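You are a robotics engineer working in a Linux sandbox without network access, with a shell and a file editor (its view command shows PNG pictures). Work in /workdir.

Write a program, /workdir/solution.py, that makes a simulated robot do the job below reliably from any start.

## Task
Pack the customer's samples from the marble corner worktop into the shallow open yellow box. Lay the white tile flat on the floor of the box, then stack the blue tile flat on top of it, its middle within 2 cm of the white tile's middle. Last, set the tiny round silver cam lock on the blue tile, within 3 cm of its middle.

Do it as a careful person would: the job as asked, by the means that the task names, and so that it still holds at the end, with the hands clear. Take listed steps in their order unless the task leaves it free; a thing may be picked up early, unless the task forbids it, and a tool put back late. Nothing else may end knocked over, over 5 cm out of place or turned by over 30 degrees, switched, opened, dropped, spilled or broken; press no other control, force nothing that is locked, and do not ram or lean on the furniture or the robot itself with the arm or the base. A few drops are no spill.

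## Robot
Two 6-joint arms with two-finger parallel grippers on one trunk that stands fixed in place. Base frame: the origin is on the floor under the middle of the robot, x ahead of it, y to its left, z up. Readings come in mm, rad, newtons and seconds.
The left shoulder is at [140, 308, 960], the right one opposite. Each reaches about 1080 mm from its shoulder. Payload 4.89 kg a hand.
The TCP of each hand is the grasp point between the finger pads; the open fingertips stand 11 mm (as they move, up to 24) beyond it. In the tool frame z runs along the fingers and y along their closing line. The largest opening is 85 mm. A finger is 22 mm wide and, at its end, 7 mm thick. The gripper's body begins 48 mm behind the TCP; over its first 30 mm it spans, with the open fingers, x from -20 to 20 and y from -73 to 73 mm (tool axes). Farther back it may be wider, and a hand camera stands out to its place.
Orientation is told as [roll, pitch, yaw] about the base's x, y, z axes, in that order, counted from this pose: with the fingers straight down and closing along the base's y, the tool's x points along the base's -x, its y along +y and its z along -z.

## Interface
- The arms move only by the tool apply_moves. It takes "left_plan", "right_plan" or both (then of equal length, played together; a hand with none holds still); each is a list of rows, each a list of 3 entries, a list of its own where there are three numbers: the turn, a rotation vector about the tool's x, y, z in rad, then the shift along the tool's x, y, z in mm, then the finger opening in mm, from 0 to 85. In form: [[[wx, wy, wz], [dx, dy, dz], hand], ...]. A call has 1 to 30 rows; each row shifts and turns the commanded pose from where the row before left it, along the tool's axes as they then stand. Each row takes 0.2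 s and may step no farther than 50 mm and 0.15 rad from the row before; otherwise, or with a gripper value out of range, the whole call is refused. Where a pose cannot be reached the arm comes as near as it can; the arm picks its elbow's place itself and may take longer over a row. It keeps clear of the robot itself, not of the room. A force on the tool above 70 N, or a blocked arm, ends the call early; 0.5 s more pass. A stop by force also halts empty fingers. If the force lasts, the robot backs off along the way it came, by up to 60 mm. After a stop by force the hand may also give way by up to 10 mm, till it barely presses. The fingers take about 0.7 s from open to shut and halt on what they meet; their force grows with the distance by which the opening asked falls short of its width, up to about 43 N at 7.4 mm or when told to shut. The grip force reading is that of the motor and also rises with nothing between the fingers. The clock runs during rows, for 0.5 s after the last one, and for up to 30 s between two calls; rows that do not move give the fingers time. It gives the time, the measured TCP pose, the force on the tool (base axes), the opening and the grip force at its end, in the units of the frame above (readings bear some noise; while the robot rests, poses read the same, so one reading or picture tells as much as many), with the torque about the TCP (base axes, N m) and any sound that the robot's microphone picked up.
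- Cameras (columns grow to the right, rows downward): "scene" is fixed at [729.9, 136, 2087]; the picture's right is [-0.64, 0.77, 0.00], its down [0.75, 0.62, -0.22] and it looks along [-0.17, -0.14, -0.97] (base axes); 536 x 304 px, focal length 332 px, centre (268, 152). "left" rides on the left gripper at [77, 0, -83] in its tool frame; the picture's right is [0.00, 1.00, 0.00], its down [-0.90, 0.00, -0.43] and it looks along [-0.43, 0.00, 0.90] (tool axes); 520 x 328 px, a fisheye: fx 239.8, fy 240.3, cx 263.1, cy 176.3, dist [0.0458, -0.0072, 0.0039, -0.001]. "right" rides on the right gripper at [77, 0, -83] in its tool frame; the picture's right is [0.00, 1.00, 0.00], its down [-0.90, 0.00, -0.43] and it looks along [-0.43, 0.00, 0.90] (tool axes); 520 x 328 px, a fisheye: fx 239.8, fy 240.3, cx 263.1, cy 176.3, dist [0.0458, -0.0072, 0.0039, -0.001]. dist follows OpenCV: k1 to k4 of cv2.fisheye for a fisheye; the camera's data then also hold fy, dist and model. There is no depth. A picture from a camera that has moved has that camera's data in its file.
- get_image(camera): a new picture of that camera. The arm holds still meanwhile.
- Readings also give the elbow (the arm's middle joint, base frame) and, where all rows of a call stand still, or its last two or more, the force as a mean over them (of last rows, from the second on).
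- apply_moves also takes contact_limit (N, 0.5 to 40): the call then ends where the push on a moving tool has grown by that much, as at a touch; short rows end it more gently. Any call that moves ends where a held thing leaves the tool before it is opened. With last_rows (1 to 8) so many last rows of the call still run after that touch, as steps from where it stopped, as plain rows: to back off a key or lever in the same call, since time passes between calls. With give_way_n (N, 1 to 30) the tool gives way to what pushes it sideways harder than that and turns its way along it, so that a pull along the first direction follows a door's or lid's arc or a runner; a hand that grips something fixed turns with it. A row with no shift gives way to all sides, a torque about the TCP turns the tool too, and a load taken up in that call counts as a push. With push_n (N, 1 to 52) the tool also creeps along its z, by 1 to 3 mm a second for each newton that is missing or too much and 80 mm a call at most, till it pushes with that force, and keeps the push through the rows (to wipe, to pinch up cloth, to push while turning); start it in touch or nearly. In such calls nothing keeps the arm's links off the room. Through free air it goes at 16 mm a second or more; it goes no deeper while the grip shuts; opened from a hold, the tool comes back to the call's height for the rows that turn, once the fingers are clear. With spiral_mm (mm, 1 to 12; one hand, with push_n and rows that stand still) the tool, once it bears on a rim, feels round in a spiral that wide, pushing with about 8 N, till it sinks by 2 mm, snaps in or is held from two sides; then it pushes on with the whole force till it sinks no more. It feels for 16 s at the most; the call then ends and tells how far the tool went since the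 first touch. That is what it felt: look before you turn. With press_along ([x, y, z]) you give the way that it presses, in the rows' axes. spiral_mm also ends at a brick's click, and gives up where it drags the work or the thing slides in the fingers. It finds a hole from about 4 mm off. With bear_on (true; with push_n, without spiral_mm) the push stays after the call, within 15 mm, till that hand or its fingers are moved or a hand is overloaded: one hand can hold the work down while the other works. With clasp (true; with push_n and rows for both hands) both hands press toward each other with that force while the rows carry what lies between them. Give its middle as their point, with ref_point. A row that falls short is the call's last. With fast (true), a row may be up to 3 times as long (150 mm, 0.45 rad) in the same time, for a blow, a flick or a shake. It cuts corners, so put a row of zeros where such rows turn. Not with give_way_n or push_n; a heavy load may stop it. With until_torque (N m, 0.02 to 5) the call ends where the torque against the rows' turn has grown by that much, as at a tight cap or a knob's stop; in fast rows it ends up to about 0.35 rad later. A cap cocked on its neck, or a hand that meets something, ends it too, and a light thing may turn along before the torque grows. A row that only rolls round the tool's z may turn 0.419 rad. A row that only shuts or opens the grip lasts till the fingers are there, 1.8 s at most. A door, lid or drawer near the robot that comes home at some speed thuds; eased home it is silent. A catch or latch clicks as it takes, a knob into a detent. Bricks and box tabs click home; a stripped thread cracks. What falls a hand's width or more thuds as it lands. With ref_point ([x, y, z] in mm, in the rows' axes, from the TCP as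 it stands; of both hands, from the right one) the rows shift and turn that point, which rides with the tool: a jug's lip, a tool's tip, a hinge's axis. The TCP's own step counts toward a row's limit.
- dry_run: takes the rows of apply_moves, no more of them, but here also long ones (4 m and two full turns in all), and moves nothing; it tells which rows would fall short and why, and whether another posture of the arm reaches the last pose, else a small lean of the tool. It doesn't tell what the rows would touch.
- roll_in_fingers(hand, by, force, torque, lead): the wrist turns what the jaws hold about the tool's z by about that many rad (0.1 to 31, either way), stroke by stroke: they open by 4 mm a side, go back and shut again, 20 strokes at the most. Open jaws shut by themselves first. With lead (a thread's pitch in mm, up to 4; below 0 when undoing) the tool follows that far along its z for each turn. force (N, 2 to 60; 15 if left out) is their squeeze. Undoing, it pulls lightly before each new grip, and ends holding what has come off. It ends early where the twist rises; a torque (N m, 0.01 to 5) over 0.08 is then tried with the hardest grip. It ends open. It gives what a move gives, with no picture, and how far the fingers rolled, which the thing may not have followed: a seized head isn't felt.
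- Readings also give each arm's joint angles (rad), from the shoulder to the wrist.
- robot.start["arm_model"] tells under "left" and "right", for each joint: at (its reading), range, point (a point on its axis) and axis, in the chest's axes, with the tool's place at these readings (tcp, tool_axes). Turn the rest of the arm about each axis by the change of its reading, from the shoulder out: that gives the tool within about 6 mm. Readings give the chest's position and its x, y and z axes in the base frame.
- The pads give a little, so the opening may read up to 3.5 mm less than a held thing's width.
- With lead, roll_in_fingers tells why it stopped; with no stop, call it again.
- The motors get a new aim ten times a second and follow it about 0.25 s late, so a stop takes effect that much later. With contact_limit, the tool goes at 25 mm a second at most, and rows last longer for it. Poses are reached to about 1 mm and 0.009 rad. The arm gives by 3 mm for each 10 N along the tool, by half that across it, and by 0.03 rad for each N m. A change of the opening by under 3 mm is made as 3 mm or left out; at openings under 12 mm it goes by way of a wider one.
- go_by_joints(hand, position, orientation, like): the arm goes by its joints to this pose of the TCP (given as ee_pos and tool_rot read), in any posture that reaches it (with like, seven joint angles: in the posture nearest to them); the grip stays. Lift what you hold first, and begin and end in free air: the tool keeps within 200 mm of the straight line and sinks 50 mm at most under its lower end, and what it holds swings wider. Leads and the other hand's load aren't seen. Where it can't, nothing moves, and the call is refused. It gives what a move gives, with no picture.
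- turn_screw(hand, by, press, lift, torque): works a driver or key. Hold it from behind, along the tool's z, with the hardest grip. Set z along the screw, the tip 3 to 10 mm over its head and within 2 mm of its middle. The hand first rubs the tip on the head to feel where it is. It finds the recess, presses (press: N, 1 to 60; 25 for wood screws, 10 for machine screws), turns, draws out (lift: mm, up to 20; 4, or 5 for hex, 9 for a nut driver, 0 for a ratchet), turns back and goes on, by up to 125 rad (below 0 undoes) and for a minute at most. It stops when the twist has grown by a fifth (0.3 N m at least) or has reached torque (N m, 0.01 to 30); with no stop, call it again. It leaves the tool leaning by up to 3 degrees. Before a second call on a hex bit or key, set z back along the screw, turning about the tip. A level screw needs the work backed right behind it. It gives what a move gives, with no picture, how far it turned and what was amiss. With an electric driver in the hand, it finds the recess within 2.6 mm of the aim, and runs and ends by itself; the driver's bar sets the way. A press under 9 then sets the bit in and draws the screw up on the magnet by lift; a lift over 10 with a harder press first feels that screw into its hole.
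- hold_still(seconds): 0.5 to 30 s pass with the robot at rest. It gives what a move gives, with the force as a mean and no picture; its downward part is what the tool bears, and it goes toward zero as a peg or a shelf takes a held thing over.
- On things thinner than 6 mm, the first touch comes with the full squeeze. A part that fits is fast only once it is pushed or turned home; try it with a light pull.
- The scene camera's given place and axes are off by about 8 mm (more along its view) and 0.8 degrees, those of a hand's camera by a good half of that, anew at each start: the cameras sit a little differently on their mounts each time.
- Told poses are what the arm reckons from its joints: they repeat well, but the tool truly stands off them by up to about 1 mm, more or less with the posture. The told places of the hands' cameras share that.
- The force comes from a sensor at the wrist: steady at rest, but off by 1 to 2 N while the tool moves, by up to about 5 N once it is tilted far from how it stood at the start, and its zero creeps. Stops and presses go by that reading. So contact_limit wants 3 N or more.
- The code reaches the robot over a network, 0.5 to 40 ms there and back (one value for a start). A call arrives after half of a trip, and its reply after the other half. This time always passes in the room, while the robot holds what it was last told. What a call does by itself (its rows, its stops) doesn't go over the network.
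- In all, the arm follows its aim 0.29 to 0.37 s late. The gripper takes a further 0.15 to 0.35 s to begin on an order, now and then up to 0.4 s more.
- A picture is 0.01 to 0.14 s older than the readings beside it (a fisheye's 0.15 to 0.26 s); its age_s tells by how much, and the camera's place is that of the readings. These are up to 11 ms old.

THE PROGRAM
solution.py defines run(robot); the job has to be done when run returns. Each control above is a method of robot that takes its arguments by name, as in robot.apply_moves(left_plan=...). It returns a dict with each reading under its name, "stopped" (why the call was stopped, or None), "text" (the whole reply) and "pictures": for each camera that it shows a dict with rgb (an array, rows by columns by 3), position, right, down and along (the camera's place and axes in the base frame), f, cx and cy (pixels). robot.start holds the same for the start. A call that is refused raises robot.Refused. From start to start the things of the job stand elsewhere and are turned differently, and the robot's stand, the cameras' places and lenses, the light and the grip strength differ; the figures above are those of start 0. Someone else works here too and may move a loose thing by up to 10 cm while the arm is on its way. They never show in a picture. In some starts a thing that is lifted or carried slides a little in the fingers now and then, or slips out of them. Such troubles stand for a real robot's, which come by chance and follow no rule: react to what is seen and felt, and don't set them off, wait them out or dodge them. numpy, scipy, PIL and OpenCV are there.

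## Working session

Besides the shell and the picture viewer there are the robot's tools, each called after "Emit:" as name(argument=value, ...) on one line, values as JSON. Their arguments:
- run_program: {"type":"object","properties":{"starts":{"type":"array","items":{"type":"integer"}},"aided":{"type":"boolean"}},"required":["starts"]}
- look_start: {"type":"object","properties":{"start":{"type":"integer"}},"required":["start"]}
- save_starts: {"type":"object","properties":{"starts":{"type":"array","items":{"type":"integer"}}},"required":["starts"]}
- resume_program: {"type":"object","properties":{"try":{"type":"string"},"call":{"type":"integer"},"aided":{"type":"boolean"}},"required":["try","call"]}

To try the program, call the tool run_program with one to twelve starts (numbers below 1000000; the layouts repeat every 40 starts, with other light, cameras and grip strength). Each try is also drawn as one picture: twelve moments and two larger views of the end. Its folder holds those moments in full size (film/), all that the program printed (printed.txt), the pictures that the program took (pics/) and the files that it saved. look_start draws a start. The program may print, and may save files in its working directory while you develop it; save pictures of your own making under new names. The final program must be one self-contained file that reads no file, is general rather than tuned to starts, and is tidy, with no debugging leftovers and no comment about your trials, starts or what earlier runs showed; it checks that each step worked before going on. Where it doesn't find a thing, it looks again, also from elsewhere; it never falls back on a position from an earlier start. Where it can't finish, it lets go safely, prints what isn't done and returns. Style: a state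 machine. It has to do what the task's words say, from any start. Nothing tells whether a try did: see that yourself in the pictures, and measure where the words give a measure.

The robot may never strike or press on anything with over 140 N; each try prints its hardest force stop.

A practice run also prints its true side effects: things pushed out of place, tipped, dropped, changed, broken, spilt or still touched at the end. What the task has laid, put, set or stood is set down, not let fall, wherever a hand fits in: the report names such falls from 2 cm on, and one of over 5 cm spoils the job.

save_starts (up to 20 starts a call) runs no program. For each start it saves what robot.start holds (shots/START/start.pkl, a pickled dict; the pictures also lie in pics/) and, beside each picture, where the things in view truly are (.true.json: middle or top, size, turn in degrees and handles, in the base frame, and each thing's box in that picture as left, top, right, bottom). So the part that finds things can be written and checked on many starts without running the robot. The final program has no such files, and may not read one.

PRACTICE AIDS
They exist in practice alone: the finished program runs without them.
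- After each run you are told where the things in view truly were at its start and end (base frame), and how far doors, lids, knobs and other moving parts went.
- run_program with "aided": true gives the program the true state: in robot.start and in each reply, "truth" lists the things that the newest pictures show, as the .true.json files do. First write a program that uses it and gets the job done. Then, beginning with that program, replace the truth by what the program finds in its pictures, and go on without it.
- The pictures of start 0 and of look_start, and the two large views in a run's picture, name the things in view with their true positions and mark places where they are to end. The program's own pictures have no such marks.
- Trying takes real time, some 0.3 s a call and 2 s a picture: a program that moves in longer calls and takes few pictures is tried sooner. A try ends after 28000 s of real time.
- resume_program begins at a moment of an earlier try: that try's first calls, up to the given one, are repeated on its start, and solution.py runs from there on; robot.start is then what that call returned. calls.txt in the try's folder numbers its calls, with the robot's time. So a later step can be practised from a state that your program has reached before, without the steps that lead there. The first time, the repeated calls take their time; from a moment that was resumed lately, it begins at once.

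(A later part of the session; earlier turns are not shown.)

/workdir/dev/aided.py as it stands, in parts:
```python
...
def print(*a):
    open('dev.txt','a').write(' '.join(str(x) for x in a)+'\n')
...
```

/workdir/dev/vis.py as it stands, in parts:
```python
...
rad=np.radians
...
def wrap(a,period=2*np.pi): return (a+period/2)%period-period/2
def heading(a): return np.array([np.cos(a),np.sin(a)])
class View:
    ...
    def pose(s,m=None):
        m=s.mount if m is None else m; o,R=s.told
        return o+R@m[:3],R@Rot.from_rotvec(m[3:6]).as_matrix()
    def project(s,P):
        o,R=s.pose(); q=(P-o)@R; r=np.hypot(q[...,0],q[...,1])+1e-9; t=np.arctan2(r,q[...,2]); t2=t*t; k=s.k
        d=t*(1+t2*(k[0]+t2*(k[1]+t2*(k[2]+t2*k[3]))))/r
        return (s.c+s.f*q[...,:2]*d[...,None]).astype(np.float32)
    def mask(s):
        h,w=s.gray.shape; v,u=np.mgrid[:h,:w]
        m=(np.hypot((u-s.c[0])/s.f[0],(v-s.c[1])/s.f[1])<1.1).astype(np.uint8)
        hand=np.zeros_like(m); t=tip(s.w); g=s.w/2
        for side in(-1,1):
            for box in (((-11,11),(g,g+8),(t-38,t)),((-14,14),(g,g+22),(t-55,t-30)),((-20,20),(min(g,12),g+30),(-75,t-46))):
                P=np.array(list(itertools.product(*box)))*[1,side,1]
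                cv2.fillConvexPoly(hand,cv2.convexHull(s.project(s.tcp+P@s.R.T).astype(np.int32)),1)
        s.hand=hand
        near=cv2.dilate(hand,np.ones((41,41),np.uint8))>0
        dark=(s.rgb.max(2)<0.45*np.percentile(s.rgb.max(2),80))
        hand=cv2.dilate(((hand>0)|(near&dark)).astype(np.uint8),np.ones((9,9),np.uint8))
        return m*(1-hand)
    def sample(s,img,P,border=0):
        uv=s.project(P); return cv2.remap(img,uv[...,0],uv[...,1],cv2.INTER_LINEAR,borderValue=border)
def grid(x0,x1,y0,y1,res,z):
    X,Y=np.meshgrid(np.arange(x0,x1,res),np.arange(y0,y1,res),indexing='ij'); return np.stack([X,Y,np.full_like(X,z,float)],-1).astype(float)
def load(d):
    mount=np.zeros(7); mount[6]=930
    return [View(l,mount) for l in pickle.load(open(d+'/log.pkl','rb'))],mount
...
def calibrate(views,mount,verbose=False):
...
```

Emit:
run_program(starts=[16,17,18,19,40,41,42,44,46,47,50,52], aided=true)

```text
start 16: the program ran to its end; ended at 116 s after 106 calls; force stops 0; side effects: none; picture: runs/007_start16/film.png
truly, at the start (base frame, mm): wall tile middle [905.0, 48.0, 934.0], turned 108.0 degrees; kit tray top [546.0, -226.0, 934.0], turned 159.0 degrees; wall tile middle [802.0, -159.0, 934.0], turned -90.0 degrees; cam lock middle [668.0, -390.0, 936.0], turned -14.0 degrees; kit tray middle [546.0, -226.0, 947.0], turned 159.0 degrees; left base top drawer middle [598.0, -343.0, 787.0], slid to 0.0 (shut 0.0, open 380.0)
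truly, at the end (base frame, mm): wall tile middle [547.0, -226.0, 938.0], turned 69.0 degrees; kit tray top [546.0, -226.0, 934.0], turned 159.0 degrees; wall tile middle [546.0, -226.0, 946.0], turned -111.0 degrees; cam lock middle [546.0, -226.0, 956.0], turned -21.0 degrees; kit tray middle [546.0, -226.0, 947.0], turned 159.0 degrees; left base top drawer middle [598.0, -343.0, 787.0], slid to 0.0 (shut 0.0, open 380.0)
truly, parts that move: left base top drawer slides from 0 (shut) to 380 (open) mm: 0 at the start, 0 to 0 on the way, 0 at the end

start 17: the program ran to its end; ended at 112 s after 102 calls; force stops 0; side effects: cam tipped; picture: runs/007_start17/film.png
truly, at the start (base frame, mm): wall tile middle [909.0, 67.0, 934.0], turned -114.0 degrees; kit tray top [645.0, -412.0, 934.0], turned 115.0 degrees; wall tile middle [953.0, -183.0, 934.0], turned -90.0 degrees; cam lock middle [807.0, -158.0, 936.0], turned 171.0 degrees; kit tray middle [645.0, -412.0, 947.0], turned 115.0 degrees; left base top drawer middle [598.0, -343.0, 787.0], slid to 0.0 (shut 0.0, open 380.0)
truly, at the end (base frame, mm): wall tile middle [645.0, -411.0, 938.0], turned -155.0 degrees; kit tray top [645.0, -412.0, 934.0], turned 115.0 degrees; wall tile middle [645.0, -412.0, 946.0], turned -155.0 degrees; cam lock middle [808.0, -180.0, 937.0], turned 174.0 degrees; kit tray middle [645.0, -412.0, 947.0], turned 115.0 degrees; left base top drawer middle [598.0, -343.0, 787.0], slid to 0.0 (shut 0.0, open 380.0); faucet carton middle [1159.0, -390.0, 1005.0], turned 171.0 degrees
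truly, parts that move: left base top drawer slides from 0 (shut) to 380 (open) mm: 0 at the start, 0 to 0 on the way, 0 at the end

start 18: the program ran to its end; ended at 113 s after 106 calls; force stops 0; side effects: none; picture: runs/007_start18/film.png
truly, at the start (base frame, mm): wall tile middle [964.0, 36.0, 934.0], turned -82.0 degrees; kit tray top [475.0, -219.0, 934.0], turned 172.0 degrees; wall tile middle [717.0, -276.0, 934.0], turned -90.0 degrees; cam lock middle [665.0, -459.0, 936.0], turned -112.0 degrees; kit tray middle [475.0, -219.0, 947.0], turned 172.0 degrees; left base top drawer middle [498.0, -343.0, 787.0], slid to 0.0 (shut 0.0, open 380.0)
truly, at the end (base frame, mm): wall tile middle [475.0, -219.0, 938.0], turned -97.0 degrees; kit tray top [475.0, -219.0, 934.0], turned 172.0 degrees; wall tile middle [475.0, -219.0, 946.0], turned -98.0 degrees; cam lock middle [475.0, -219.0, 956.0], turned -98.0 degrees; kit tray middle [475.0, -219.0, 947.0], turned 172.0 degrees; left base top drawer middle [498.0, -343.0, 787.0], slid to 0.0 (shut 0.0, open 380.0)
truly, parts that move: left base top drawer slides from 0 (shut) to 380 (open) mm: 0 at the start, 0 to 0 on the way, 0 at the end

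start 19: the program ran to its end; ended at 99 s after 92 calls; force stops 0; side effects: none; picture: runs/007_start19/film.png
truly, at the start (base frame, mm): wall tile middle [1034.0, 38.0, 934.0], turned 175.0 degrees; kit tray top [708.0, -257.0, 934.0], turned -153.0 degrees; wall tile middle [861.0, -15.0, 934.0], turned -90.0 degrees; cam lock middle [768.0, -422.0, 936.0], turned 84.0 degrees; kit tray middle [708.0, -257.0, 947.0], turned -153.0 degrees; left base top drawer middle [598.0, -343.0, 787.0], slid to 0.0 (shut 0.0, open 380.0)
truly, at the end (base frame, mm): wall tile middle [1034.0, 38.0, 934.0], turned 175.0 degrees; kit tray top [708.0, -257.0, 934.0], turned -153.0 degrees; wall tile middle [709.0, -257.0, 938.0], turned -63.0 degrees; cam lock middle [707.0, -257.0, 948.0], turned 117.0 degrees; kit tray middle [708.0, -257.0, 947.0], turned -153.0 degrees; left base top drawer middle [598.0, -343.0, 787.0], slid to 0.0 (shut 0.0, open 380.0); faucet carton middle [1075.0, -390.0, 1005.0], turned 171.0 degrees
truly, parts that move: left base top drawer slides from 0 (shut) to 380 (open) mm: 0 at the start, 0 to 0 on the way, 0 at the end; right sink cupboard door turns from 0 (shut) to 100 (open) degrees: 0 at the start, 0 to 0 on the way, 0 at the end

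start 40: the program ran to its end; ended at 116 s after 106 calls; force stops 0; side effects: none; picture: runs/007_start40/film.png
truly, at the start (base frame, mm): wall tile middle [895.0, 3.0, 934.0], turned 66.0 degrees; kit tray top [591.0, -308.0, 934.0], turned 62.0 degrees; wall tile middle [794.0, -235.0, 934.0], turned -90.0 degrees; cam lock middle [788.0, -474.0, 936.0], turned 30.0 degrees; kit tray middle [591.0, -308.0, 947.0], turned 62.0 degrees
truly, at the end (base frame, mm): wall tile middle [591.0, -309.0, 938.0], turned 151.0 degrees; kit tray top [591.0, -308.0, 934.0], turned 62.0 degrees; wall tile middle [591.0, -308.0, 946.0], turned -28.0 degrees; cam lock middle [591.0, -308.0, 956.0], turned 17.0 degrees; kit tray middle [591.0, -308.0, 947.0], turned 62.0 degrees; left base top drawer middle [598.0, -343.0, 787.0], slid to 0.0 (shut 0.0, open 380.0)
truly, parts that move: left base top drawer slides from 0 (shut) to 380 (open) mm: 0 at the start, 0 to 0 on the way, 0 at the end; left base middle drawer slides from 0 (shut) to 380 (open) mm: 0 at the start, 0 to 0 on the way, 0 at the end

start 41: the program ran to its end; ended at 117 s after 106 calls; force stops 0; side effects: none; picture: runs/007_start41/film.png
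truly, at the start (base frame, mm): wall tile middle [820.0, 72.0, 934.0], turned -90.0 degrees; kit tray top [509.0, -397.0, 934.0], turned -141.0 degrees; wall tile middle [659.0, -152.0, 934.0], turned -90.0 degrees; cam lock middle [668.0, -296.0, 936.0], turned 169.0 degrees; kit tray middle [509.0, -397.0, 947.0], turned -141.0 degrees; left base top drawer middle [548.0, -343.0, 787.0], slid to 0.0 (shut 0.0, open 380.0)
truly, at the end (base frame, mm): wall tile middle [510.0, -397.0, 938.0], turned -51.0 degrees; kit tray top [509.0, -397.0, 934.0], turned -141.0 degrees; wall tile middle [510.0, -396.0, 946.0], turned -51.0 degrees; cam lock middle [509.0, -398.0, 956.0], turned 129.0 degrees; kit tray middle [509.0, -397.0, 947.0], turned -141.0 degrees; left base top drawer middle [548.0, -343.0, 787.0], slid to 0.0 (shut 0.0, open 380.0)
truly, parts that move: left base top drawer slides from 0 (shut) to 380 (open) mm: 0 at the start, 0 to 0 on the way, 0 at the end; right sink cupboard door turns from 0 (shut) to 100 (open) degrees: 0 at the start, 0 to 0 on the way, 0 at the end

start 42: the program ran to its end; ended at 122 s after 106 calls; force stops 0; side effects: none; picture: runs/007_start42/film.png
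truly, at the start (base frame, mm): wall tile middle [930.0, 65.0, 934.0], turned 130.0 degrees; kit tray top [665.0, -436.0, 934.0], turned 137.0 degrees; wall tile middle [1001.0, -116.0, 934.0], turned -90.0 degrees; cam lock middle [865.0, -260.0, 936.0], turned 135.0 degrees; kit tray middle [665.0, -436.0, 947.0], turned 137.0 degrees
truly, at the end (base frame, mm): wall tile middle [663.0, -436.0, 938.0], turned 47.0 degrees; kit tray top [665.0, -436.0, 934.0], turned 137.0 degrees; wall tile middle [664.0, -436.0, 946.0], turned -133.0 degrees; cam lock middle [666.0, -437.0, 956.0], turned 92.0 degrees; kit tray middle [665.0, -436.0, 947.0], turned 137.0 degrees; left base top drawer middle [648.0, -343.0, 787.0], slid to 0.0 (shut 0.0, open 380.0)
truly, parts that move: left base top drawer slides from 0 (shut) to 380 (open) mm: 0 at the start, 0 to 0 on the way, 0 at the end

start 44: the program ran to its end; ended at 112 s after 105 calls; force stops 1, the hardest at 70 N; side effects: tile blue doesn't lie flat; picture: runs/007_start44/film.png
truly, at the start (base frame, mm): wall tile middle [858.0, 22.0, 934.0], turned -165.0 degrees; kit tray top [622.0, -274.0, 934.0], turned 74.0 degrees; wall tile middle [834.0, -156.0, 934.0], turned -90.0 degrees; cam lock middle [753.0, -263.0, 936.0], turned 131.0 degrees; kit tray middle [622.0, -274.0, 947.0], turned 74.0 degrees; left base top drawer middle [548.0, -343.0, 787.0], slid to 0.0 (shut 0.0, open 380.0)
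truly, at the end (base frame, mm): wall tile middle [858.0, 22.0, 934.0], turned -165.0 degrees; kit tray top [622.0, -274.0, 934.0], turned 74.0 degrees; wall tile middle [757.0, -180.0, 956.0], turned -73.0 degrees; cam lock middle [623.0, -274.0, 940.0], turned 119.0 degrees; kit tray middle [622.0, -274.0, 947.0], turned 74.0 degrees; left base top drawer middle [548.0, -343.0, 787.0], slid to 0.0 (shut 0.0, open 380.0)
truly, parts that move: left base top drawer slides from 0 (shut) to 380 (open) mm: 0 at the start, 0 to 0 on the way, 0 at the end

start 46: the program ran to its end; ended at 108 s after 100 calls; force stops 0; side effects: none; picture: runs/007_start46/film.png
truly, at the start (base frame, mm): wall tile middle [987.0, 49.0, 934.0], turned 75.0 degrees; kit tray top [733.0, -423.0, 934.0], turned 73.0 degrees; wall tile middle [764.0, -230.0, 934.0], turned -90.0 degrees; cam lock middle [586.0, -345.0, 936.0], turned 157.0 degrees
truly, at the end (base frame, mm): wall tile middle [987.0, 49.0, 934.0], turned 75.0 degrees; kit tray top [733.0, -423.0, 934.0], turned 73.0 degrees; wall tile middle [733.0, -424.0, 938.0], turned -17.0 degrees; cam lock middle [733.0, -423.0, 948.0], turned 163.0 degrees; kit tray middle [733.0, -423.0, 947.0], turned 73.0 degrees; left base top drawer middle [598.0, -343.0, 787.0], slid to 0.0 (shut 0.0, open 380.0); faucet carton middle [1087.0, -390.0, 1005.0], turned 171.0 degrees; hinge plate middle [795.0, -448.0, 1412.0], turned -176.0 degrees; hinge plate middle [797.0, -515.0, 1412.0], turned -180.0 degrees
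truly, parts that move: left base top drawer slides from 0 (shut) to 380 (open) mm: 0 at the start, 0 to 0 on the way, 0 at the end; left base middle drawer slides from 0 (shut) to 380 (open) mm: 0 at the start, 0 to 0 on the way, 0 at the end

start 47: the program ran to its end; ended at 120 s after 106 calls; force stops 0; side effects: none; picture: runs/007_start47/film.png
truly, at the start (base frame, mm): wall tile middle [752.0, 53.0, 934.0], turned 67.0 degrees; kit tray top [477.0, -210.0, 934.0], turned 132.0 degrees; wall tile middle [755.0, -292.0, 934.0], turned -90.0 degrees; cam lock middle [677.0, -431.0, 936.0], turned 37.0 degrees; kit tray middle [477.0, -210.0, 947.0], turned 132.0 degrees; left base top drawer middle [498.0, -343.0, 787.0], slid to 0.0 (shut 0.0, open 380.0)
truly, at the end (base frame, mm): wall tile middle [478.0, -211.0, 938.0], turned 42.0 degrees; kit tray top [477.0, -210.0, 934.0], turned 132.0 degrees; wall tile middle [478.0, -210.0, 946.0], turned -138.0 degrees; cam lock middle [477.0, -210.0, 956.0], turned -3.0 degrees; kit tray middle [477.0, -210.0, 947.0], turned 132.0 degrees; left base top drawer middle [498.0, -343.0, 787.0], slid to 0.0 (shut 0.0, open 380.0)
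truly, parts that move: left base top drawer slides from 0 (shut) to 380 (open) mm: 0 at the start, 0 to 0 on the way, 0 at the end; right sink cupboard door turns from 0 (shut) to 100 (open) degrees: 0 at the start, 0 to 0 on the way, 0 at the end

start 50: the program ran to its end; ended at 115 s after 106 calls; force stops 0; side effects: none; picture: runs/007_start50/film.png
truly, at the start (base frame, mm): wall tile middle [894.0, 66.0, 934.0], turned -75.0 degrees; kit tray top [624.0, -338.0, 934.0], turned -52.0 degrees; wall tile middle [904.0, -158.0, 934.0], turned -90.0 degrees; cam lock middle [819.0, -418.0, 936.0], turned 107.0 degrees; kit tray middle [624.0, -338.0, 947.0], turned -52.0 degrees
truly, at the end (base frame, mm): wall tile middle [624.0, -337.0, 938.0], turned -142.0 degrees; kit tray top [624.0, -338.0, 934.0], turned -52.0 degrees; wall tile middle [624.0, -339.0, 946.0], turned -142.0 degrees; cam lock middle [624.0, -338.0, 956.0], turned 83.0 degrees; kit tray middle [624.0, -338.0, 947.0], turned -52.0 degrees; left base top drawer middle [598.0, -343.0, 787.0], slid to 0.0 (shut 0.0, open 380.0); hinge plate middle [795.0, -448.0, 1412.0], turned -176.0 degrees
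truly, parts that move: left base top drawer slides from 0 (shut) to 380 (open) mm: 0 at the start, 0 to 0 on the way, 0 at the end; left base middle drawer slides from 0 (shut) to 380 (open) mm: 0 at the start, 0 to 0 on the way, 0 at the end

start 52: the program ran to its end; ended at 122 s after 114 calls; force stops 0; side effects: cam tipped; picture: runs/007_start52/film.png
truly, at the start (base frame, mm): wall tile middle [851.0, 97.0, 934.0], turned -4.0 degrees; kit tray top [794.0, -311.0, 934.0], turned -1.0 degrees; wall tile middle [934.0, -56.0, 934.0], turned -90.0 degrees; cam lock middle [656.0, -522.0, 936.0], turned 55.0 degrees; kit tray middle [794.0, -311.0, 947.0], turned -1.0 degrees
truly, at the end (base frame, mm): wall tile middle [794.0, -312.0, 938.0], turned -91.0 degrees; kit tray top [794.0, -311.0, 934.0], turned -1.0 degrees; wall tile middle [793.0, -310.0, 946.0], turned -91.0 degrees; cam lock middle [754.0, -537.0, 936.0], turned 99.0 degrees; kit tray middle [794.0, -311.0, 947.0], turned -1.0 degrees; faucet carton middle [1042.0, -422.0, 1005.0], turned 171.0 degrees; left base top drawer middle [598.0, -343.0, 787.0], slid to 0.0 (shut 0.0, open 380.0)
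truly, parts that move: left base top drawer slides from 0 (shut) to 380 (open) mm: 0 at the start, 0 to 0 on the way, 0 at the end; right sink cupboard door turns from 0 (shut) to 100 (open) degrees: 0 at the start, 0 to 0 on the way, 0 at the end
```

```bash
cd /workdir; grep -E "STOP|moved|short" runs/007*/dev.txt | cut -c1-170; python3 -c "
import sys,time; sys.path.insert(0,'dev')
from vis import *
np.set_printoptions(suppress=True,linewidth=200)
out=pickle.load(open('dev/mounts.pkl','rb'))
for d in sorted(glob.glob('runs/007_*')):
    V,m=load(d); t=time.time(); r=calibrate(V[:7],m); out[d]=m
    print(d[9:],r[0],round(r[1],2),np.round(m[:3],1),np.round(np.degrees(m[3:6]),2),round(m[6],1),V[0].l['pic']['age_s'])
pickle.dump(out,open('dev/mounts.pkl','wb'))
"
```

```text
runs/007_start17/dev.txt:STOP 105.9 stopped in row 1 (right hand): the held thing left the tool; the commanded pose is now the measured one 0.0 
runs/007_start19/dev.txt:moved late blue [861. -15.   0.] [8.66000000e+02 7.30000000e+01 1.04719755e-01]
runs/007_start44/dev.txt:short [ 8.71950e+02 -3.00800e+01  1.01331e+03 -1.31000e+00  6.10000e-01] [-74.35 -81.82   7.39   1.06  -0.3 ]
runs/007_start44/dev.txt:short [ 8.6008e+02  1.4240e+01  9.6278e+02 -1.3100e+00  6.1000e-01] [ -62.28 -123.54   56.42    1.03   -0.29]
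runs/007_start44/dev.txt:short [ 8.6008e+02  1.4240e+01  9.3578e+02 -1.3100e+00  6.1000e-01] [-64.88 -83.34  52.02   0.73  -0.2 ]
runs/007_start44/dev.txt:short [ 8.6008e+02  1.4240e+01  9.9145e+02 -1.3100e+00  6.1000e-01] [-50.78 -63.24  -4.15   0.55  -0.15]
runs/007_start44/dev.txt:short [ 8.0920e+02 -4.8900e+01  1.0075e+03 -7.6000e-01  4.6000e-01] [ -1.2  -0.3 -15.4   0.    0. ]
runs/007_start44/dev.txt:short [ 8.1697e+02 -5.7770e+01  1.0169e+03 -7.6000e-01  4.6000e-01] [ -8.67   5.17 -19.3    0.    -0.  ]
runs/007_start44/dev.txt:STOP 77.0 stopped in row 6 (right hand): the held thing left the tool; the commanded pose is now the measured one 55.2 , 1.0]]
runs/007_start44/dev.txt:STOP 88.2 stopped in row 2 (right hand): the force on the tool passed its limit at 70 N (the readings are from after the stop); the commanded pos
runs/007_start46/dev.txt:STOP 45.7 stopped in row 1 (right hand): the held thing left the tool; the commanded pose is now the measured one 55.0 
runs/007_start47/dev.txt:STOP 28.4 stopped in row 14 (right hand): the arm was blocked; the commanded pose is now the measured one 85.2 -0.0001, 1.0]]
runs/007_start52/dev.txt:moved late lock [ 656.         -522.            2.53072742] [ 704.         -586.            2.44346095]
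runs/007_start52/dev.txt:STOP 116.0 stopped in row 5 (right hand): the held thing left the tool; the commanded pose is now the measured one 0.0 d in row 5 (right hand): t
start16 391 0.17 [ 0.6 -2.2 -4. ] [ 0.16  0.53 -0.08] 931.8 0.194
start17 185 0.23 [1.6 1.6 3.3] [-0.07 -0.1   0.41] 931.8 0.189
start18 376 0.25 [ -1.2   1.8 -11.3] [0.07 0.2  0.4 ] 931.7 0.235
start19 241 0.25 [ 3.   5.2 -2.7] [-0.27  0.34  0.15] 931.2 0.222
start40 232 0.14 [ 2.5 -2.2  5.8] [-0.17  0.13  0.05] 932.4 0.197
start41 223 0.19 [-1.5 -5.3  9.9] [-0.21 -0.28 -0.48] 932.4 0.235
start42 181 0.2 [-7.1 -5.9 -1.8] [-0.28 -0.09 -0.53] 930.5 0.243
start44 204 0.21 [ 1.3  6.9 -3.1] [-0.12 -0.   -0.2 ] 932.3 0.185
start46 142 0.35 [-1.8  4.8  2. ] [-0.04 -0.14 -0.17] 931.0 0.193
start47 308 0.28 [-0.5  0.5  5.3] [0.01 0.1  0.07] 930.5 0.189
start50 169 0.2 [ 2.6 -0.7  4.6] [-0.03  0.26 -0.07] 930.3 0.171
start52 229 0.29 [ 1.9 -1.5  8.7] [ 0.47 -0.2   0.16] 932.3 0.225
```

```bash
cd /workdir; cat >> dev/vis.py <<'E'
MOUNTS=None
def loadc(d):
    V,m=load(d); m[:]=pickle.load(open('/workdir/dev/mounts.pkl','rb'))[d]; return V,m
def tr(v,k):
    t=v.l['truth'][k]; return np.array([*t['centre'][:2],rad(t['yaw']+(0 if k=='box' else 90))])
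def patch(c,hl,hw,res,z):
    a,b=np.meshgrid(np.arange(-hl,hl+res/2,res),np.arange(-hw,hw+res/2,res),indexing='ij'); u=heading(c[2])
    return np.stack([c[0]+a*u[0]-b*u[1],c[1]+a*u[1]+b*u[0],np.full_like(a,z,float)],-1)
def sheet(ims,n,path):
    ims=ims+[np.zeros_like(ims[0])]*(-len(ims)%n)
    cv2.imwrite(path,np.vstack([np.hstack(ims[i:i+n]) for i in range(0,len(ims),n)])[...,::-1])
E
python3 -c "
import sys,time; sys.path.insert(0,'dev')
from vis import *
rows=[[],[],[]]; L=[]
for d in sorted(glob.glob('runs/007_*')):
    V,m=loadc(d)
    for r,v in zip(rows,(V[5],V[6],[v for v in V if v.l['tag']=='look white'][0])):
        P=patch(tr(v,'white'),100,62,1.,m[6]+8); im=v.sample(v.rgb,P); im[v.sample(v.clear,P)==0]//=2
        for a in(25,175):
            for b in(24,100): im[a,b]=(255,0,0)
        r.append(im)
    for v in [V[0],V[1],V[2],V[3],V[4],[v for v in V if v.l['tag']=='look lock'][0]]:
        P=patch(tr(v,'lock')*[1,1,0],31,31,.5,m[6]+12); L.append(v.sample(v.rgb,P))
L=[L[j*6+i] for i in range(6) for j in range(12)]
sheet(rows[0]+rows[1]+rows[2],12,'dev/o.png'); sheet(L,12,'dev/o2.png')
cv2.imwrite('dev/o.png',np.vstack([cv2.imread('dev/o.png'),cv2.imread('dev/o2.png')]))
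"
```

```text
(no output)
```

View /workdir/dev/o.png

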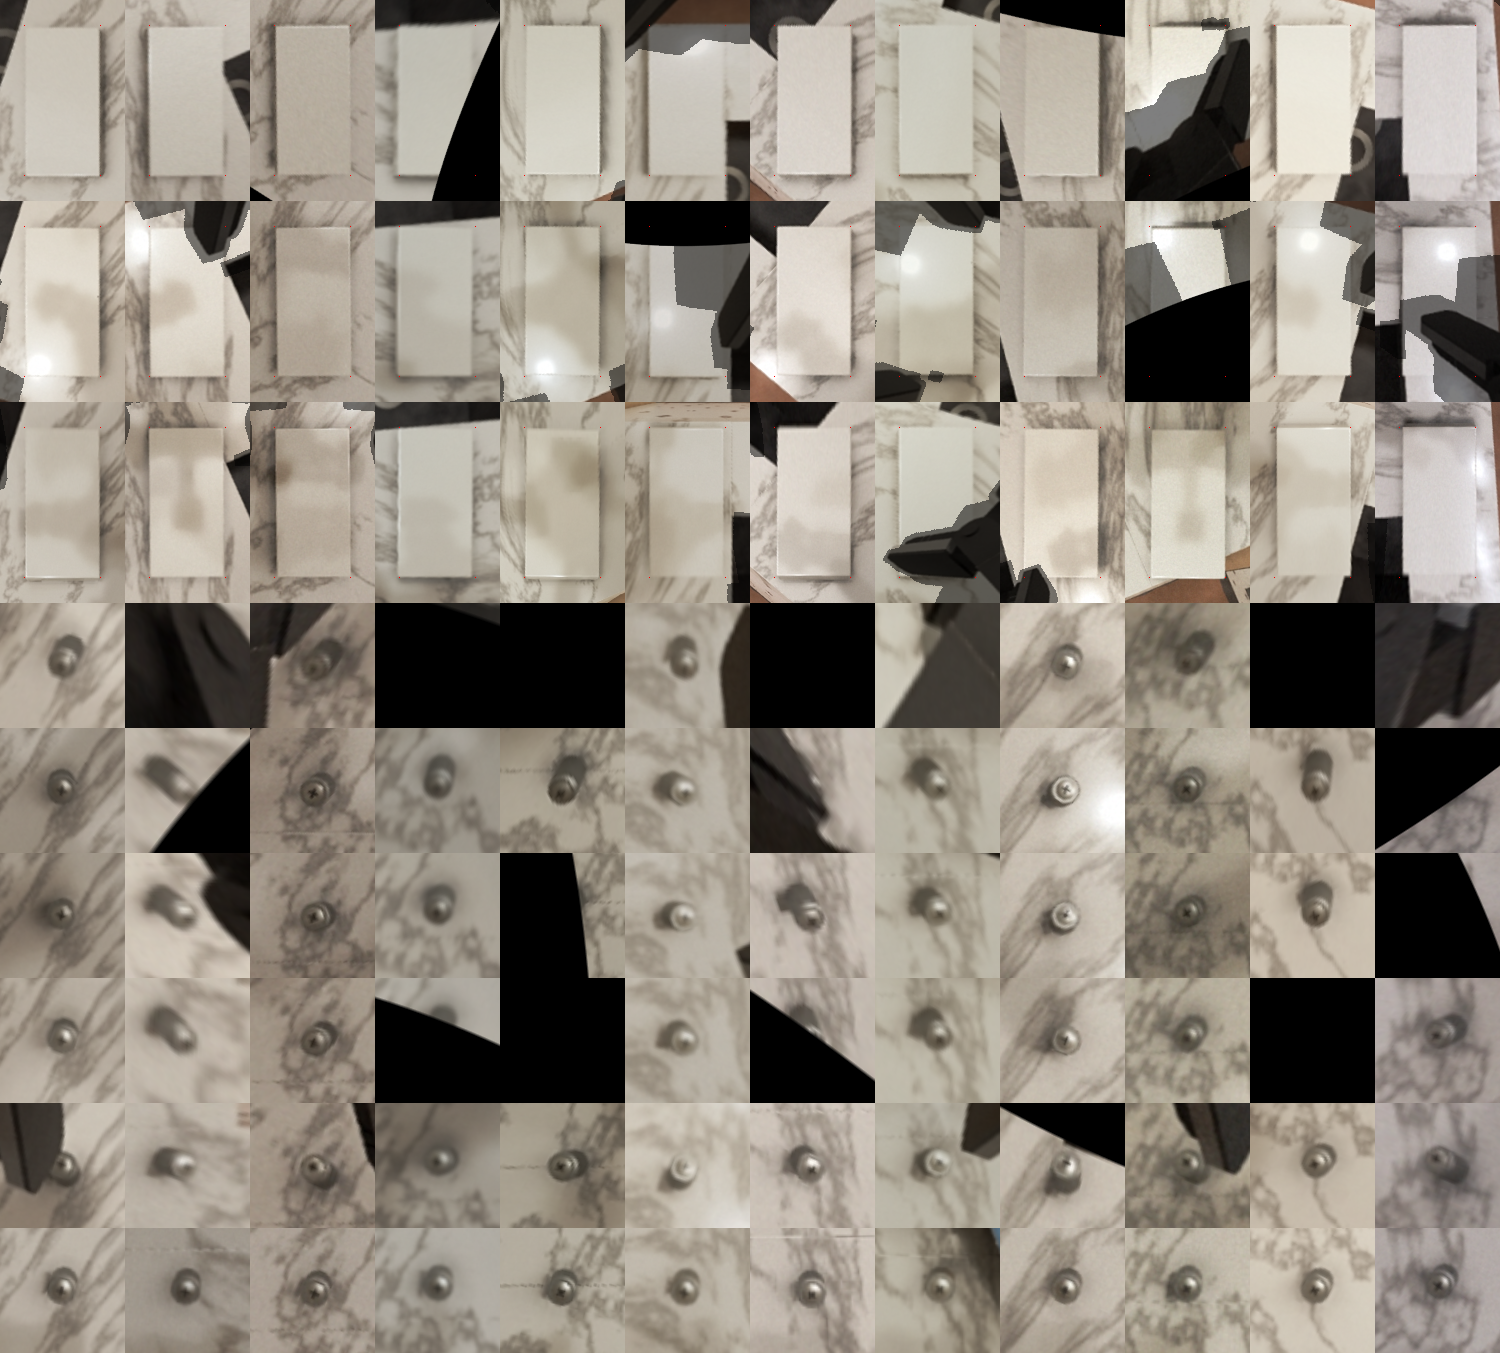

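```bash
cd /workdir; cat > dev/fit.py <<'E'
from vis import *
from functools import cached_property
from collections import namedtuple
def ramp(x,a,b): return np.clip((x-a)/(b-a),0,1)
def blur(x,s): return cv2.GaussianBlur(x,(0,0),s)
def layers(v):
    if not hasattr(v,'L'):
        r,g,b=cv2.split(np.log(blur(v.rgb.astype(np.float32),0.7)+8))
        blue=ramp(b-r,0.12,0.32); yellow=ramp(2*g-r-b,0.17,0.42)
        colour=np.maximum(np.maximum(r,g),b)-np.minimum(np.minimum(r,g),b)
        vein=ramp(np.abs(blur(g,1.0)-blur(g,2.5)),0.002,0.015)
        level=np.percentile(g[v.clear>0],85)
        odd=np.maximum(ramp(colour,0.33,0.5),ramp(level-g,0.6,0.9))
        c=v.clear.astype(np.float32)
        v.L={'white':cv2.merge([b/0.10,2*np.maximum(vein,odd),c]),'blue':cv2.merge([blue*1.5,0.5*(1-blue),c]),'box':cv2.merge([yellow*1.5,0.5*(1-yellow),c]),
             'lock':cv2.merge([-(g+2*np.maximum(colour-0.3,0))/0.35,np.maximum(blue,yellow),c])}
    return v.L
class Shape:
    def __init__(s,name,l,w,h,round_=False):
        s.name=name; s.size=np.array([l,w,h],float)
        if round_:
            s.n=heading(np.arange(16)*np.pi/8).T; s.p=s.n*l/2; s.inner=s.n[::4]*2
        else:
            a=np.linspace(-1,1,14)*(l/2-4); b=np.linspace(-1,1,7)*(w/2-4)
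            s.p=np.array([(x,k*w/2) for k in(-1,1) for x in a]+[(k*l/2,y) for k in(-1,1) for y in b])
            s.n=np.array([(0,k) for k in(-1,1) for x in a]+[(k,0) for k in(-1,1) for y in b],float)
            s.inner=np.array([(x,y) for x in np.linspace(-1,1,9)*(l/2-7) for y in np.linspace(-1,1,5)*(w/2-7)])
            if name=='box': s.inner=(s.p-2*s.n)[::3]
S={'white':Shape('white',150,75,8),'blue':Shape('blue',150,75,8),'box':Shape('box',200,140,35),'lock':Shape('lock',14,14,12,True)}
def axes(P): return Rot.from_euler('ZYX',P[...,3:6]).as_matrix()
def score(sh,P,views,gap,detail=False):
    R=axes(P).astype(np.float32); c=P[:,None,:3].astype(np.float32); h=sh.size[2]
    X,Y,Z=R[:,None,:,0],R[:,None,:,1],R[:,None,:,2]
    lay=lambda p:X*p[None,:,:1].astype(np.float32)+Y*p[None,:,1:].astype(np.float32)
    rim=c+lay(sh.p); n=lay(sh.n); face=c+lay(sh.inner)+Z*h
    e=we=f=wf=0
    for v in views:
        o=v.pose()[0]; img=layers(v)[sh.name]
        hidden=((o-rim)*n).sum(-1,keepdims=True)<0
        p=rim+Z*h*(hidden|(sh.name=='white'))
        a,b,i=v.sample(img,p-gap*n),v.sample(img,p+gap*n),v.sample(img,face)
        d=o-c; r=np.linalg.norm(d,axis=-1); w0=np.minimum((220/r)**2,1.5)*ramp(d[...,2]/r,0.35,0.6)
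        w=a[...,2]*b[...,2]*w0; e=e+w*np.clip(a[...,0]-b[...,0],-0.3,1); we=we+w
        w=i[...,2]*w0; f=f+w*i[...,1]; wf=wf+w
    e=(e/(we+0.15)).mean(1); f=((f+0.05*0.5)/(wf+0.05)).mean(1)
    return (e,f) if detail else e-f
def refine(sh,p,views,spread,rng,n=150,rounds=8):
    P=p[None]; spread=np.array(spread,float)
    for k,gap in enumerate(np.geomspace(max(spread[0]*0.6,2.),1.5,rounds)):
        P=np.vstack([P,P[rng.integers(len(P),size=n)]+rng.normal(size=(n,6))*spread*0.68**k])
        s=score(sh,P,views,gap); P=P[np.argsort(-s)[:10]]
    p=P.mean(0); return p,score(sh,p[None],views,2.0)[0]
def search(sh,views,centre,reach,z,rng,keep=4):
    lock=sh.name=='lock'; step=2.5 if lock else 6 if sh.name!='box' else 10
    G=grid(centre[0]-reach,centre[0]+reach,centre[1]-reach,centre[1]+reach,step,z+sh.size[2]*(0.5 if lock else 1))
    f=w=0
    for v in views:
        i=v.sample(layers(v)[sh.name],G); d=v.pose()[0]-G; r=np.linalg.norm(d,axis=-1); k=i[...,2]*np.minimum((220/r)**2,1.5)*ramp(d[...,2]/r,0.35,0.6)
        f=f+k*i[...,0 if lock else 1]; w=w+k
        if lock: f=f-k*blur(i[...,0]*i[...,2],4)/(blur(i[...,2].copy(),4)+1e-3)
    if lock:
        m=-blur((f/(w+0.2)).astype(np.float32),1.2); seeds=(m==ndimage.minimum_filter(m,5))&(m<-0.12); seeds=ndimage.binary_dilation(seeds)
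    else:
        k=int(sh.size[1]*(0.9 if sh.name=='box' else 0.7)/step)|1
        m=cv2.blur((f+0.02)/(w+0.02),(k,k)); seeds=m<(0.45 if sh.name=='white' else 0.35)
    idx=np.argwhere(seeds); idx=idx[np.argsort(m[seeds])[:3000 if lock else 500]]
    if not len(idx): return []
    yaws=[0] if lock else np.arange(0,np.pi,rad(6))
    P=np.array([(*G[i,j,:2],z,a,0,0) for i,j in idx for a in yaws])
    s=np.concatenate([score(sh,Q,views,2 if lock else step*0.7) for Q in np.array_split(P,len(P)//4000+1)])
    out=[]
    while len(out)<keep and np.isfinite(s.max()):
        p=P[s.argmax()]; out.append(refine(sh,p,views,(step*.6,step*.6,0,0 if lock else 0.05,0,0),rng))
        s[(np.linalg.norm(P[:,:2]-p[:2],axis=1)<sh.size[1]*(1.5 if lock else 0.4))&(np.abs(wrap(P[:,3]-p[3],np.pi))<0.35)]=-np.inf
    return sorted(out,key=lambda x:-x[1])
def err(p,t):
    u=heading(t[2]); d=p[:2]-t[:2]; return np.round([d@u,d[1]*u[0]-d[0]*u[1],np.degrees(wrap(p[3]-t[2],np.pi))],1)
E
cat > dev/ev.py <<'E'
import sys,time; sys.path.insert(0,'dev')
from fit import *
np.set_printoptions(suppress=True,linewidth=200)
rng=np.random.default_rng(0)
for k in sys.argv[1].split(','):
  for d in sorted(glob.glob(sys.argv[2])):
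    V,m=loadc(d); t0=time.time(); t=tr(V[6],k)
    out=search(S[k],V[:7],(740,-220),420,m[6],rng,5 if k=='lock' else 4)
    far=[o for o in out if np.linalg.norm(o[0][:2]-t[:2])>15]
    s=f"{k} {d[14:]} {out[0][1]:.2f} {err(out[0][0],t)[:2 if k=='lock' else 3]} false {far[0][1]:.2f} {np.round(far[0][0][:2])}" if far else f"{k} {d[14:]} {out[0][1]:.2f} {err(out[0][0],t)}"
    for tag in('look ','close '):
        L=[v for v in V if v.l['tag']==tag+k][:1]
        if L:
            t=tr(L[0],k); out=search(S[k],L,t[:2],130,m[6],rng,3)
            far=[o for o in out if np.linalg.norm(o[0][:2]-t[:2])>15]
            s+=f" | {out[0][1]:.2f} {err(out[0][0],t)[:2 if k=='lock' else 3]} {far[0][1] if far else 0:.2f}" if out else ' | none'
    print(s,f'{time.time()-t0:.0f}s')
E
python3 dev/ev.py white,lock 'runs/007*'
```

```text
white 16 0.45 [ 0.7 -0.3 -0.2] false 0.21 [874.  38.] | 0.62 [1.6 0.  0. ] 0.41 | 0.09 [ 1.6 -0.7  1.1] 0.01 2s
white 17 0.34 [ 0.4 -0.3 -0.5] false -0.04 [881.  79.] | 0.77 [-0.8 -1.1  0.3] 0.31 | 0.32 [-0.3 -1.6  0.5] -0.02 2s
white 18 0.36 [-0.1  1.2  0.3] false -0.17 [ 812. -544.] | 0.61 [0.2 0.9 0.4] 0.14 | 0.06 [105.4  27.5  -8.2] 0.06 1s
white 19 0.26 [-3.  -3.6 -0. ] false -0.05 [ 505. -310.] | 0.64 [ 0.6 -3.   0.1] 0.10 1s
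white 40 0.58 [-0.3  0.  -0.4] false 0.21 [865.  16.] | 0.47 [ 2.6  0.  -0.2] 0.30 | 0.15 [68.4 -1.3 -1.1] 0.15 1s
white 41 0.19 [-0.4 -0.3  1.3] false 0.08 [ 833. -551.] | 0.73 [-0.7 -1.3  0. ] 0.22 | 0.22 [-43.   38.9  89. ] 0.22 2s
white 42 0.37 [-0.3  1.   0.1] false 0.02 [907.  45.] | 0.52 [ 0.2  1.1 -0.3] 0.37 | 0.12 [17.7  0.8 -0.1] 0.12 1s
white 44 0.53 [-1.6 -1.7  0.5] false 0.06 [ 838. -547.] | 0.22 [-0.4 -1.9  0.3] 0.20 | 0.17 [ 23.7 -89.5 -14.4] 0.17 1s
white 46 0.27 [ 1.1 -1.5 -0.4] false -0.00 [958.  58.] | 0.58 [ 0.9 -1.  -0.3] 0.20 1s
white 47 -0.13 [-46.2 254.8  32.3] false -0.13 [ 695. -200.] | 0.66 [ 3.5  0.4 -0.5] -0.01 | 0.08 [ 2.1  1.4 -0.8] 0.00 1s
white 50 0.43 [-1.1  1.3 -0.2] false 0.19 [865.  60.] | 0.64 [-1.5  0.9  0.7] 0.38 | 0.38 [-0.9  1.9 -0.3] 0.18 2s
white 52 0.35 [ 0.7  2.7 -0.1] false 0.06 [850. 120.] | 0.33 [-2.7  2.6  0.2] 0.01 | 0.12 [-1.4 14.9 -1.2] 0.12 1s
lock 16 0.70 [ 50.7 122.3] false 0.70 [ 562. -311.] | 0.75 [-0.3  0.5] 0.61 | 0.63 [49.2 65.6] 0.63 0s
lock 17 0.57 [1. 1.] false 0.43 [ 455. -375.] | 0.84 [0.6 0.1] 0.40 | 0.47 [-38.3 -34.5] 0.47 0s
lock 18 0.67 [-230.5   84.7] false 0.67 [ 483. -294.] | 0.69 [0.3 1.5] 0.31 | 0.68 [1.1 0.4] 0.38 0s
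lock 19 0.79 [2.  0.2] false 0.45 [ 453. -377.] | 0.75 [107.3 -46.4] 0.75 | 0.72 [ 89.  -57.7] 0.72 0s
lock 40 0.51 [208.6 -12. ] false 0.51 [ 694. -287.] | 0.81 [-0.3  0.2] 0.45 | 0.34 [58.2 49.2] 0.34 0s
lock 41 0.68 [4.8 3.1] false 0.63 [1062. -122.] | 0.85 [0.8 1.3] 0.56 | 0.53 [ 55.6 -56.1] 0.53 0s
lock 42 0.84 [-0.6  1.9] false 0.59 [947. 138.] | 0.80 [-0.9  1.1] 0.32 | 0.25 [ -35.  -129.9] 0.25 0s
lock 44 0.68 [ 0.7 -1.2] false 0.53 [845. 126.] | 0.69 [72.3 -9.1] 0.69 | 0.77 [70.1 -9.7] 0.77 0s
lock 46 0.65 [3.8 3. ] false 0.44 [ 650. -427.] | 0.79 [-1.4 -1.6] 0.44 | 0.40 [4.7 2.8] 0.39 0s
lock 47 0.64 [184.8  75.9] false 0.64 [ 505. -329.] | 0.73 [-0.5  1.9] 0.30 | 0.29 [27.  58.5] 0.29 0s
lock 50 0.90 [ 0.3 -1.5] false 0.61 [ 520. -302.] | 0.84 [ 0.6 -2. ] 0.72 | 0.72 [ 69.7 -56.4] 0.72 0s
lock 52 0.44 [ 324.5 -306.3] false 0.44 [566. -85.] | 0.42 [35.  29.1] 0.42 | 0.42 [103.9  42.9] 0.42 0s
```

```bash
cd /workdir; python3 -c "
import sys,time; sys.path.insert(0,'dev')
from fit import *
ims=[]
for d,tags in (('runs/007_start16',('close white','over white','close lock')),('runs/007_start42',('close white','over blue','over lock')),('runs/007_start52',('look lock','close lock','slip lock'))):
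    V,m=loadc(d)
    for t in tags:
        v=[v for v in V if v.l['tag']==t][0]; v.mask(); im=v.rgb.copy()
        cv2.drawContours(im,cv2.findContours(v.hand,cv2.RETR_LIST,cv2.CHAIN_APPROX_NONE)[0],-1,(255,0,0),1); ims.append(im)
sheet(ims,3,'dev/o.png')
"
```

```text
(no output)
```

View /workdir/dev/o.png

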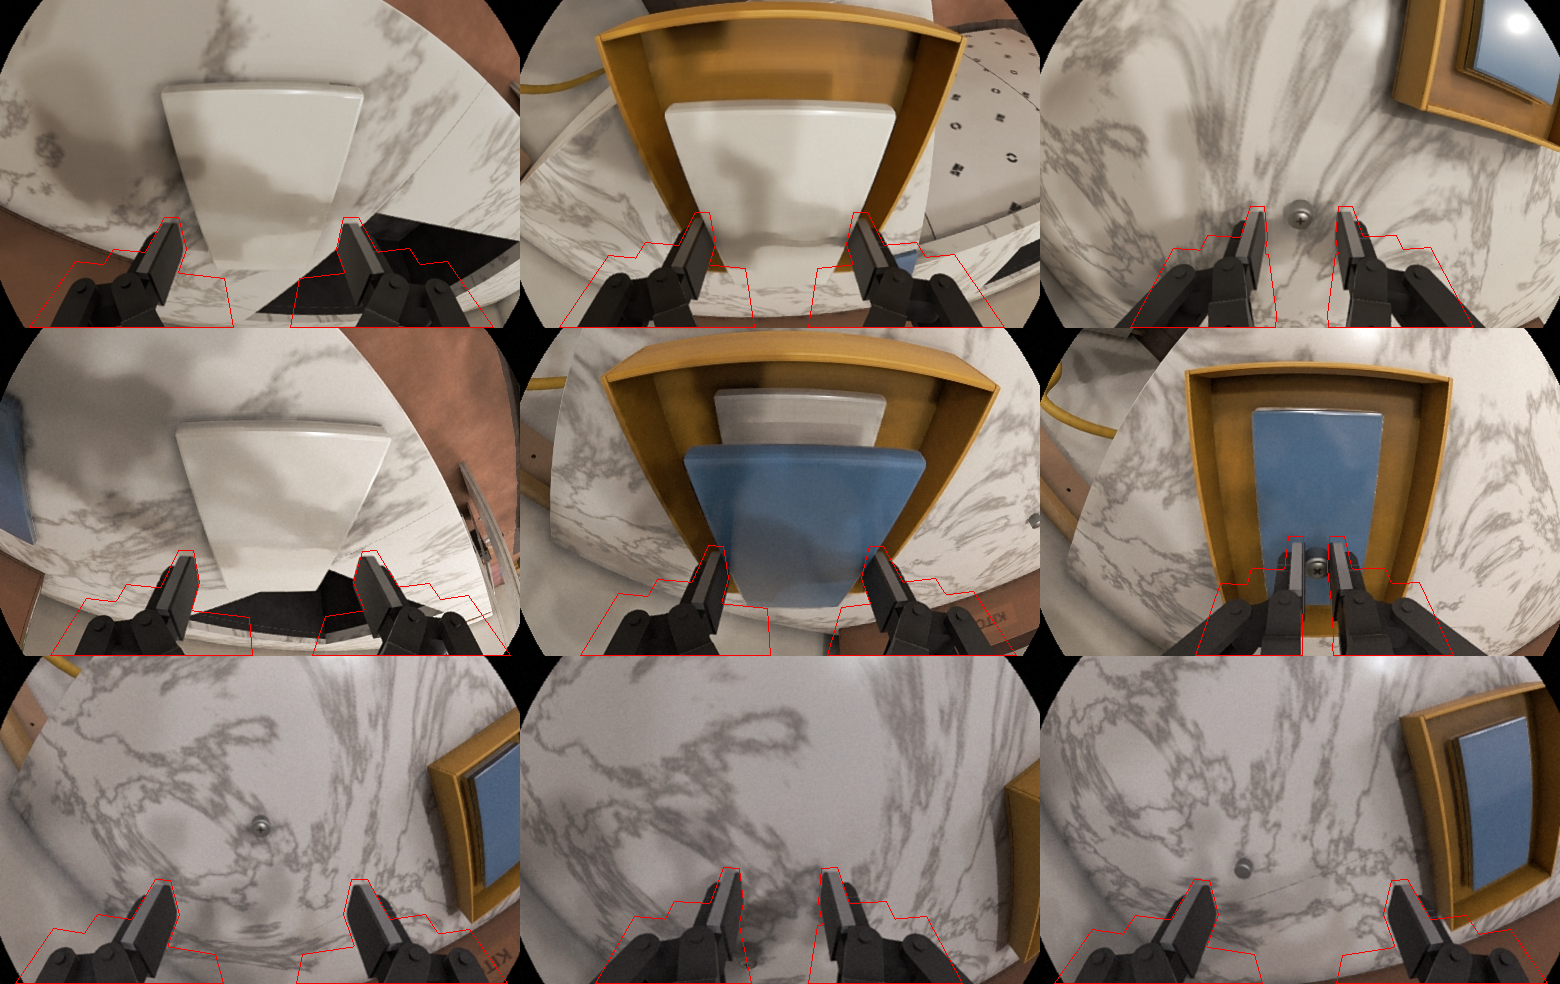

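```bash
cd /workdir; python3 - <<'E'
s=open('dev/vis.py').read()
a=s.index("            for box in (((-11"); b=s.index("    def sample")
s=s[:a]+'''            for half,part in ((11,[(g,t),(g+8,t),(g+13,t-16),(g+13,t-38),(g,t-38)]),(14,[(g+3,t-38),(g+22,t-38),(g+24,t-58),(g+3,t-58)]),(19,[(g+12,t-47),(g+22,t-45),(64,-50),(45,-60),(g+5,-60)])):
                P=np.array([(x,side*y,z) for x in(-half,half) for y,z in part])
                cv2.fillConvexPoly(hand,cv2.convexHull(np.round(s.project(s.tcp+P@s.R.T)).astype(np.int32)),1)
        s.hand=cv2.dilate(hand,np.ones((7,7),np.uint8))
        return m*(1-s.hand)
'''+s[b:]
s=s.replace("m[:]=pickle.load(open('/workdir/dev/mounts.pkl','rb'))[d]; return V,m","m[:]=pickle.load(open('/workdir/dev/mounts.pkl','rb'))[d]\n    for v in V: v.clear=v.mask()\n    return V,m")
open('dev/vis.py','w').write(s)
E
cat > dev/mp.py <<'E'
import sys,time; sys.path.insert(0,'dev')
from fit import *
ims=[]
for d in sorted(glob.glob('runs/007*'))[:8]:
    V,m=loadc(d); G=grid(300,1200,-700,300,4,m[6]); W=Pl=B=D=0
    for v in V[:7]:
        r,g,b=cv2.split(np.log(blur(v.rgb.astype(np.float32),1.5)+8)); level=np.percentile(g[v.clear>0],85)
        thing=np.maximum(ramp(b-r,0.12,0.32),ramp(2*g-r-b,0.17,0.42)); brown=ramp(r-b,0.36,0.46); dark=ramp(level-g,0.8,1.0)
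        i=v.sample(cv2.merge([brown,dark,v.clear*(thing<0.2).astype(np.float32)]),G); dd=v.pose()[0]-G; w=i[...,2]*(dd[...,2]/np.linalg.norm(dd,axis=-1)>0.45)
        W=W+w; B=np.maximum(B,w*i[...,0]); D=np.maximum(D,w*i[...,1])
    im=np.zeros(G.shape[:2]+(3,),np.uint8); im[W>0.5]=220; im[D>0.5]=(60,60,160); im[B>0.5]=(170,90,40); ims.append(im[::-1,::-1].copy())
V,m=loadc('runs/007_start42'); f=[]
for t in ('survey','close lock','over lock'):
    v=[v for v in V if v.l['tag']==t][0]; im=v.rgb.copy(); cv2.drawContours(im,cv2.findContours(v.hand,cv2.RETR_LIST,cv2.CHAIN_APPROX_NONE)[0],-1,(255,0,0),1); f.append(im[178:,10:510])
top=np.vstack([np.hstack(ims[:4]),np.hstack(ims[4:])]); fl=cv2.imread('runs/007_start47/film/'+sorted(__import__('os').listdir('runs/007_start47/film'))[3])[...,::-1]
top=np.hstack([top,np.vstack([cv2.resize(fl,(500,284)),np.zeros((166,500,3),np.uint8)])])
cv2.imwrite('dev/o.png',np.vstack([top,np.hstack(f)])[...,::-1])
E
python3 dev/mp.py; ls runs/007_start47/film; sed -n 22,30p runs/007_start47/calls.txt; head -4 runs/007_start47/dev.txt | cut -c1-200; grep left_ee shots/7/pics/* 2>/dev/null
```

```text
00_0s.png
01_14s.png
02_28s.png
03_34s.png
04_45s.png
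05_56s.png
06_67s.png
07_79s.png
08_91s.png
09_97s.png
10_109s.png
11_120s.png
22 24.0 s get_image
23 24.9 s apply_moves
24 28.4 s apply_moves
25 32.9 s apply_moves
26 33.9 s hold_still
27 33.9 s get_image
28 35.0 s apply_moves
29 35.9 s apply_moves
30 36.9 s hold_still
{'white': ([752.0, 53.0, 934.0], 67.0, 0), 'blue': ([755.0, -292.0, 934.0], -90.0, 0), 'lock': ([677.0, -431.0, 936.0], 37.0, 0), 'box': ([477.0, -210.0, 947.0], 132.0, 0)}
STOP 28.4 stopped in row 14 (right hand): the arm was blocked; the commanded pose is now the measured one 85.2 -0.0001, 1.0]]
stops so far: 1
stopped in row 14 (right hand): the arm was blocked; the commanded pose is now the measured one
```

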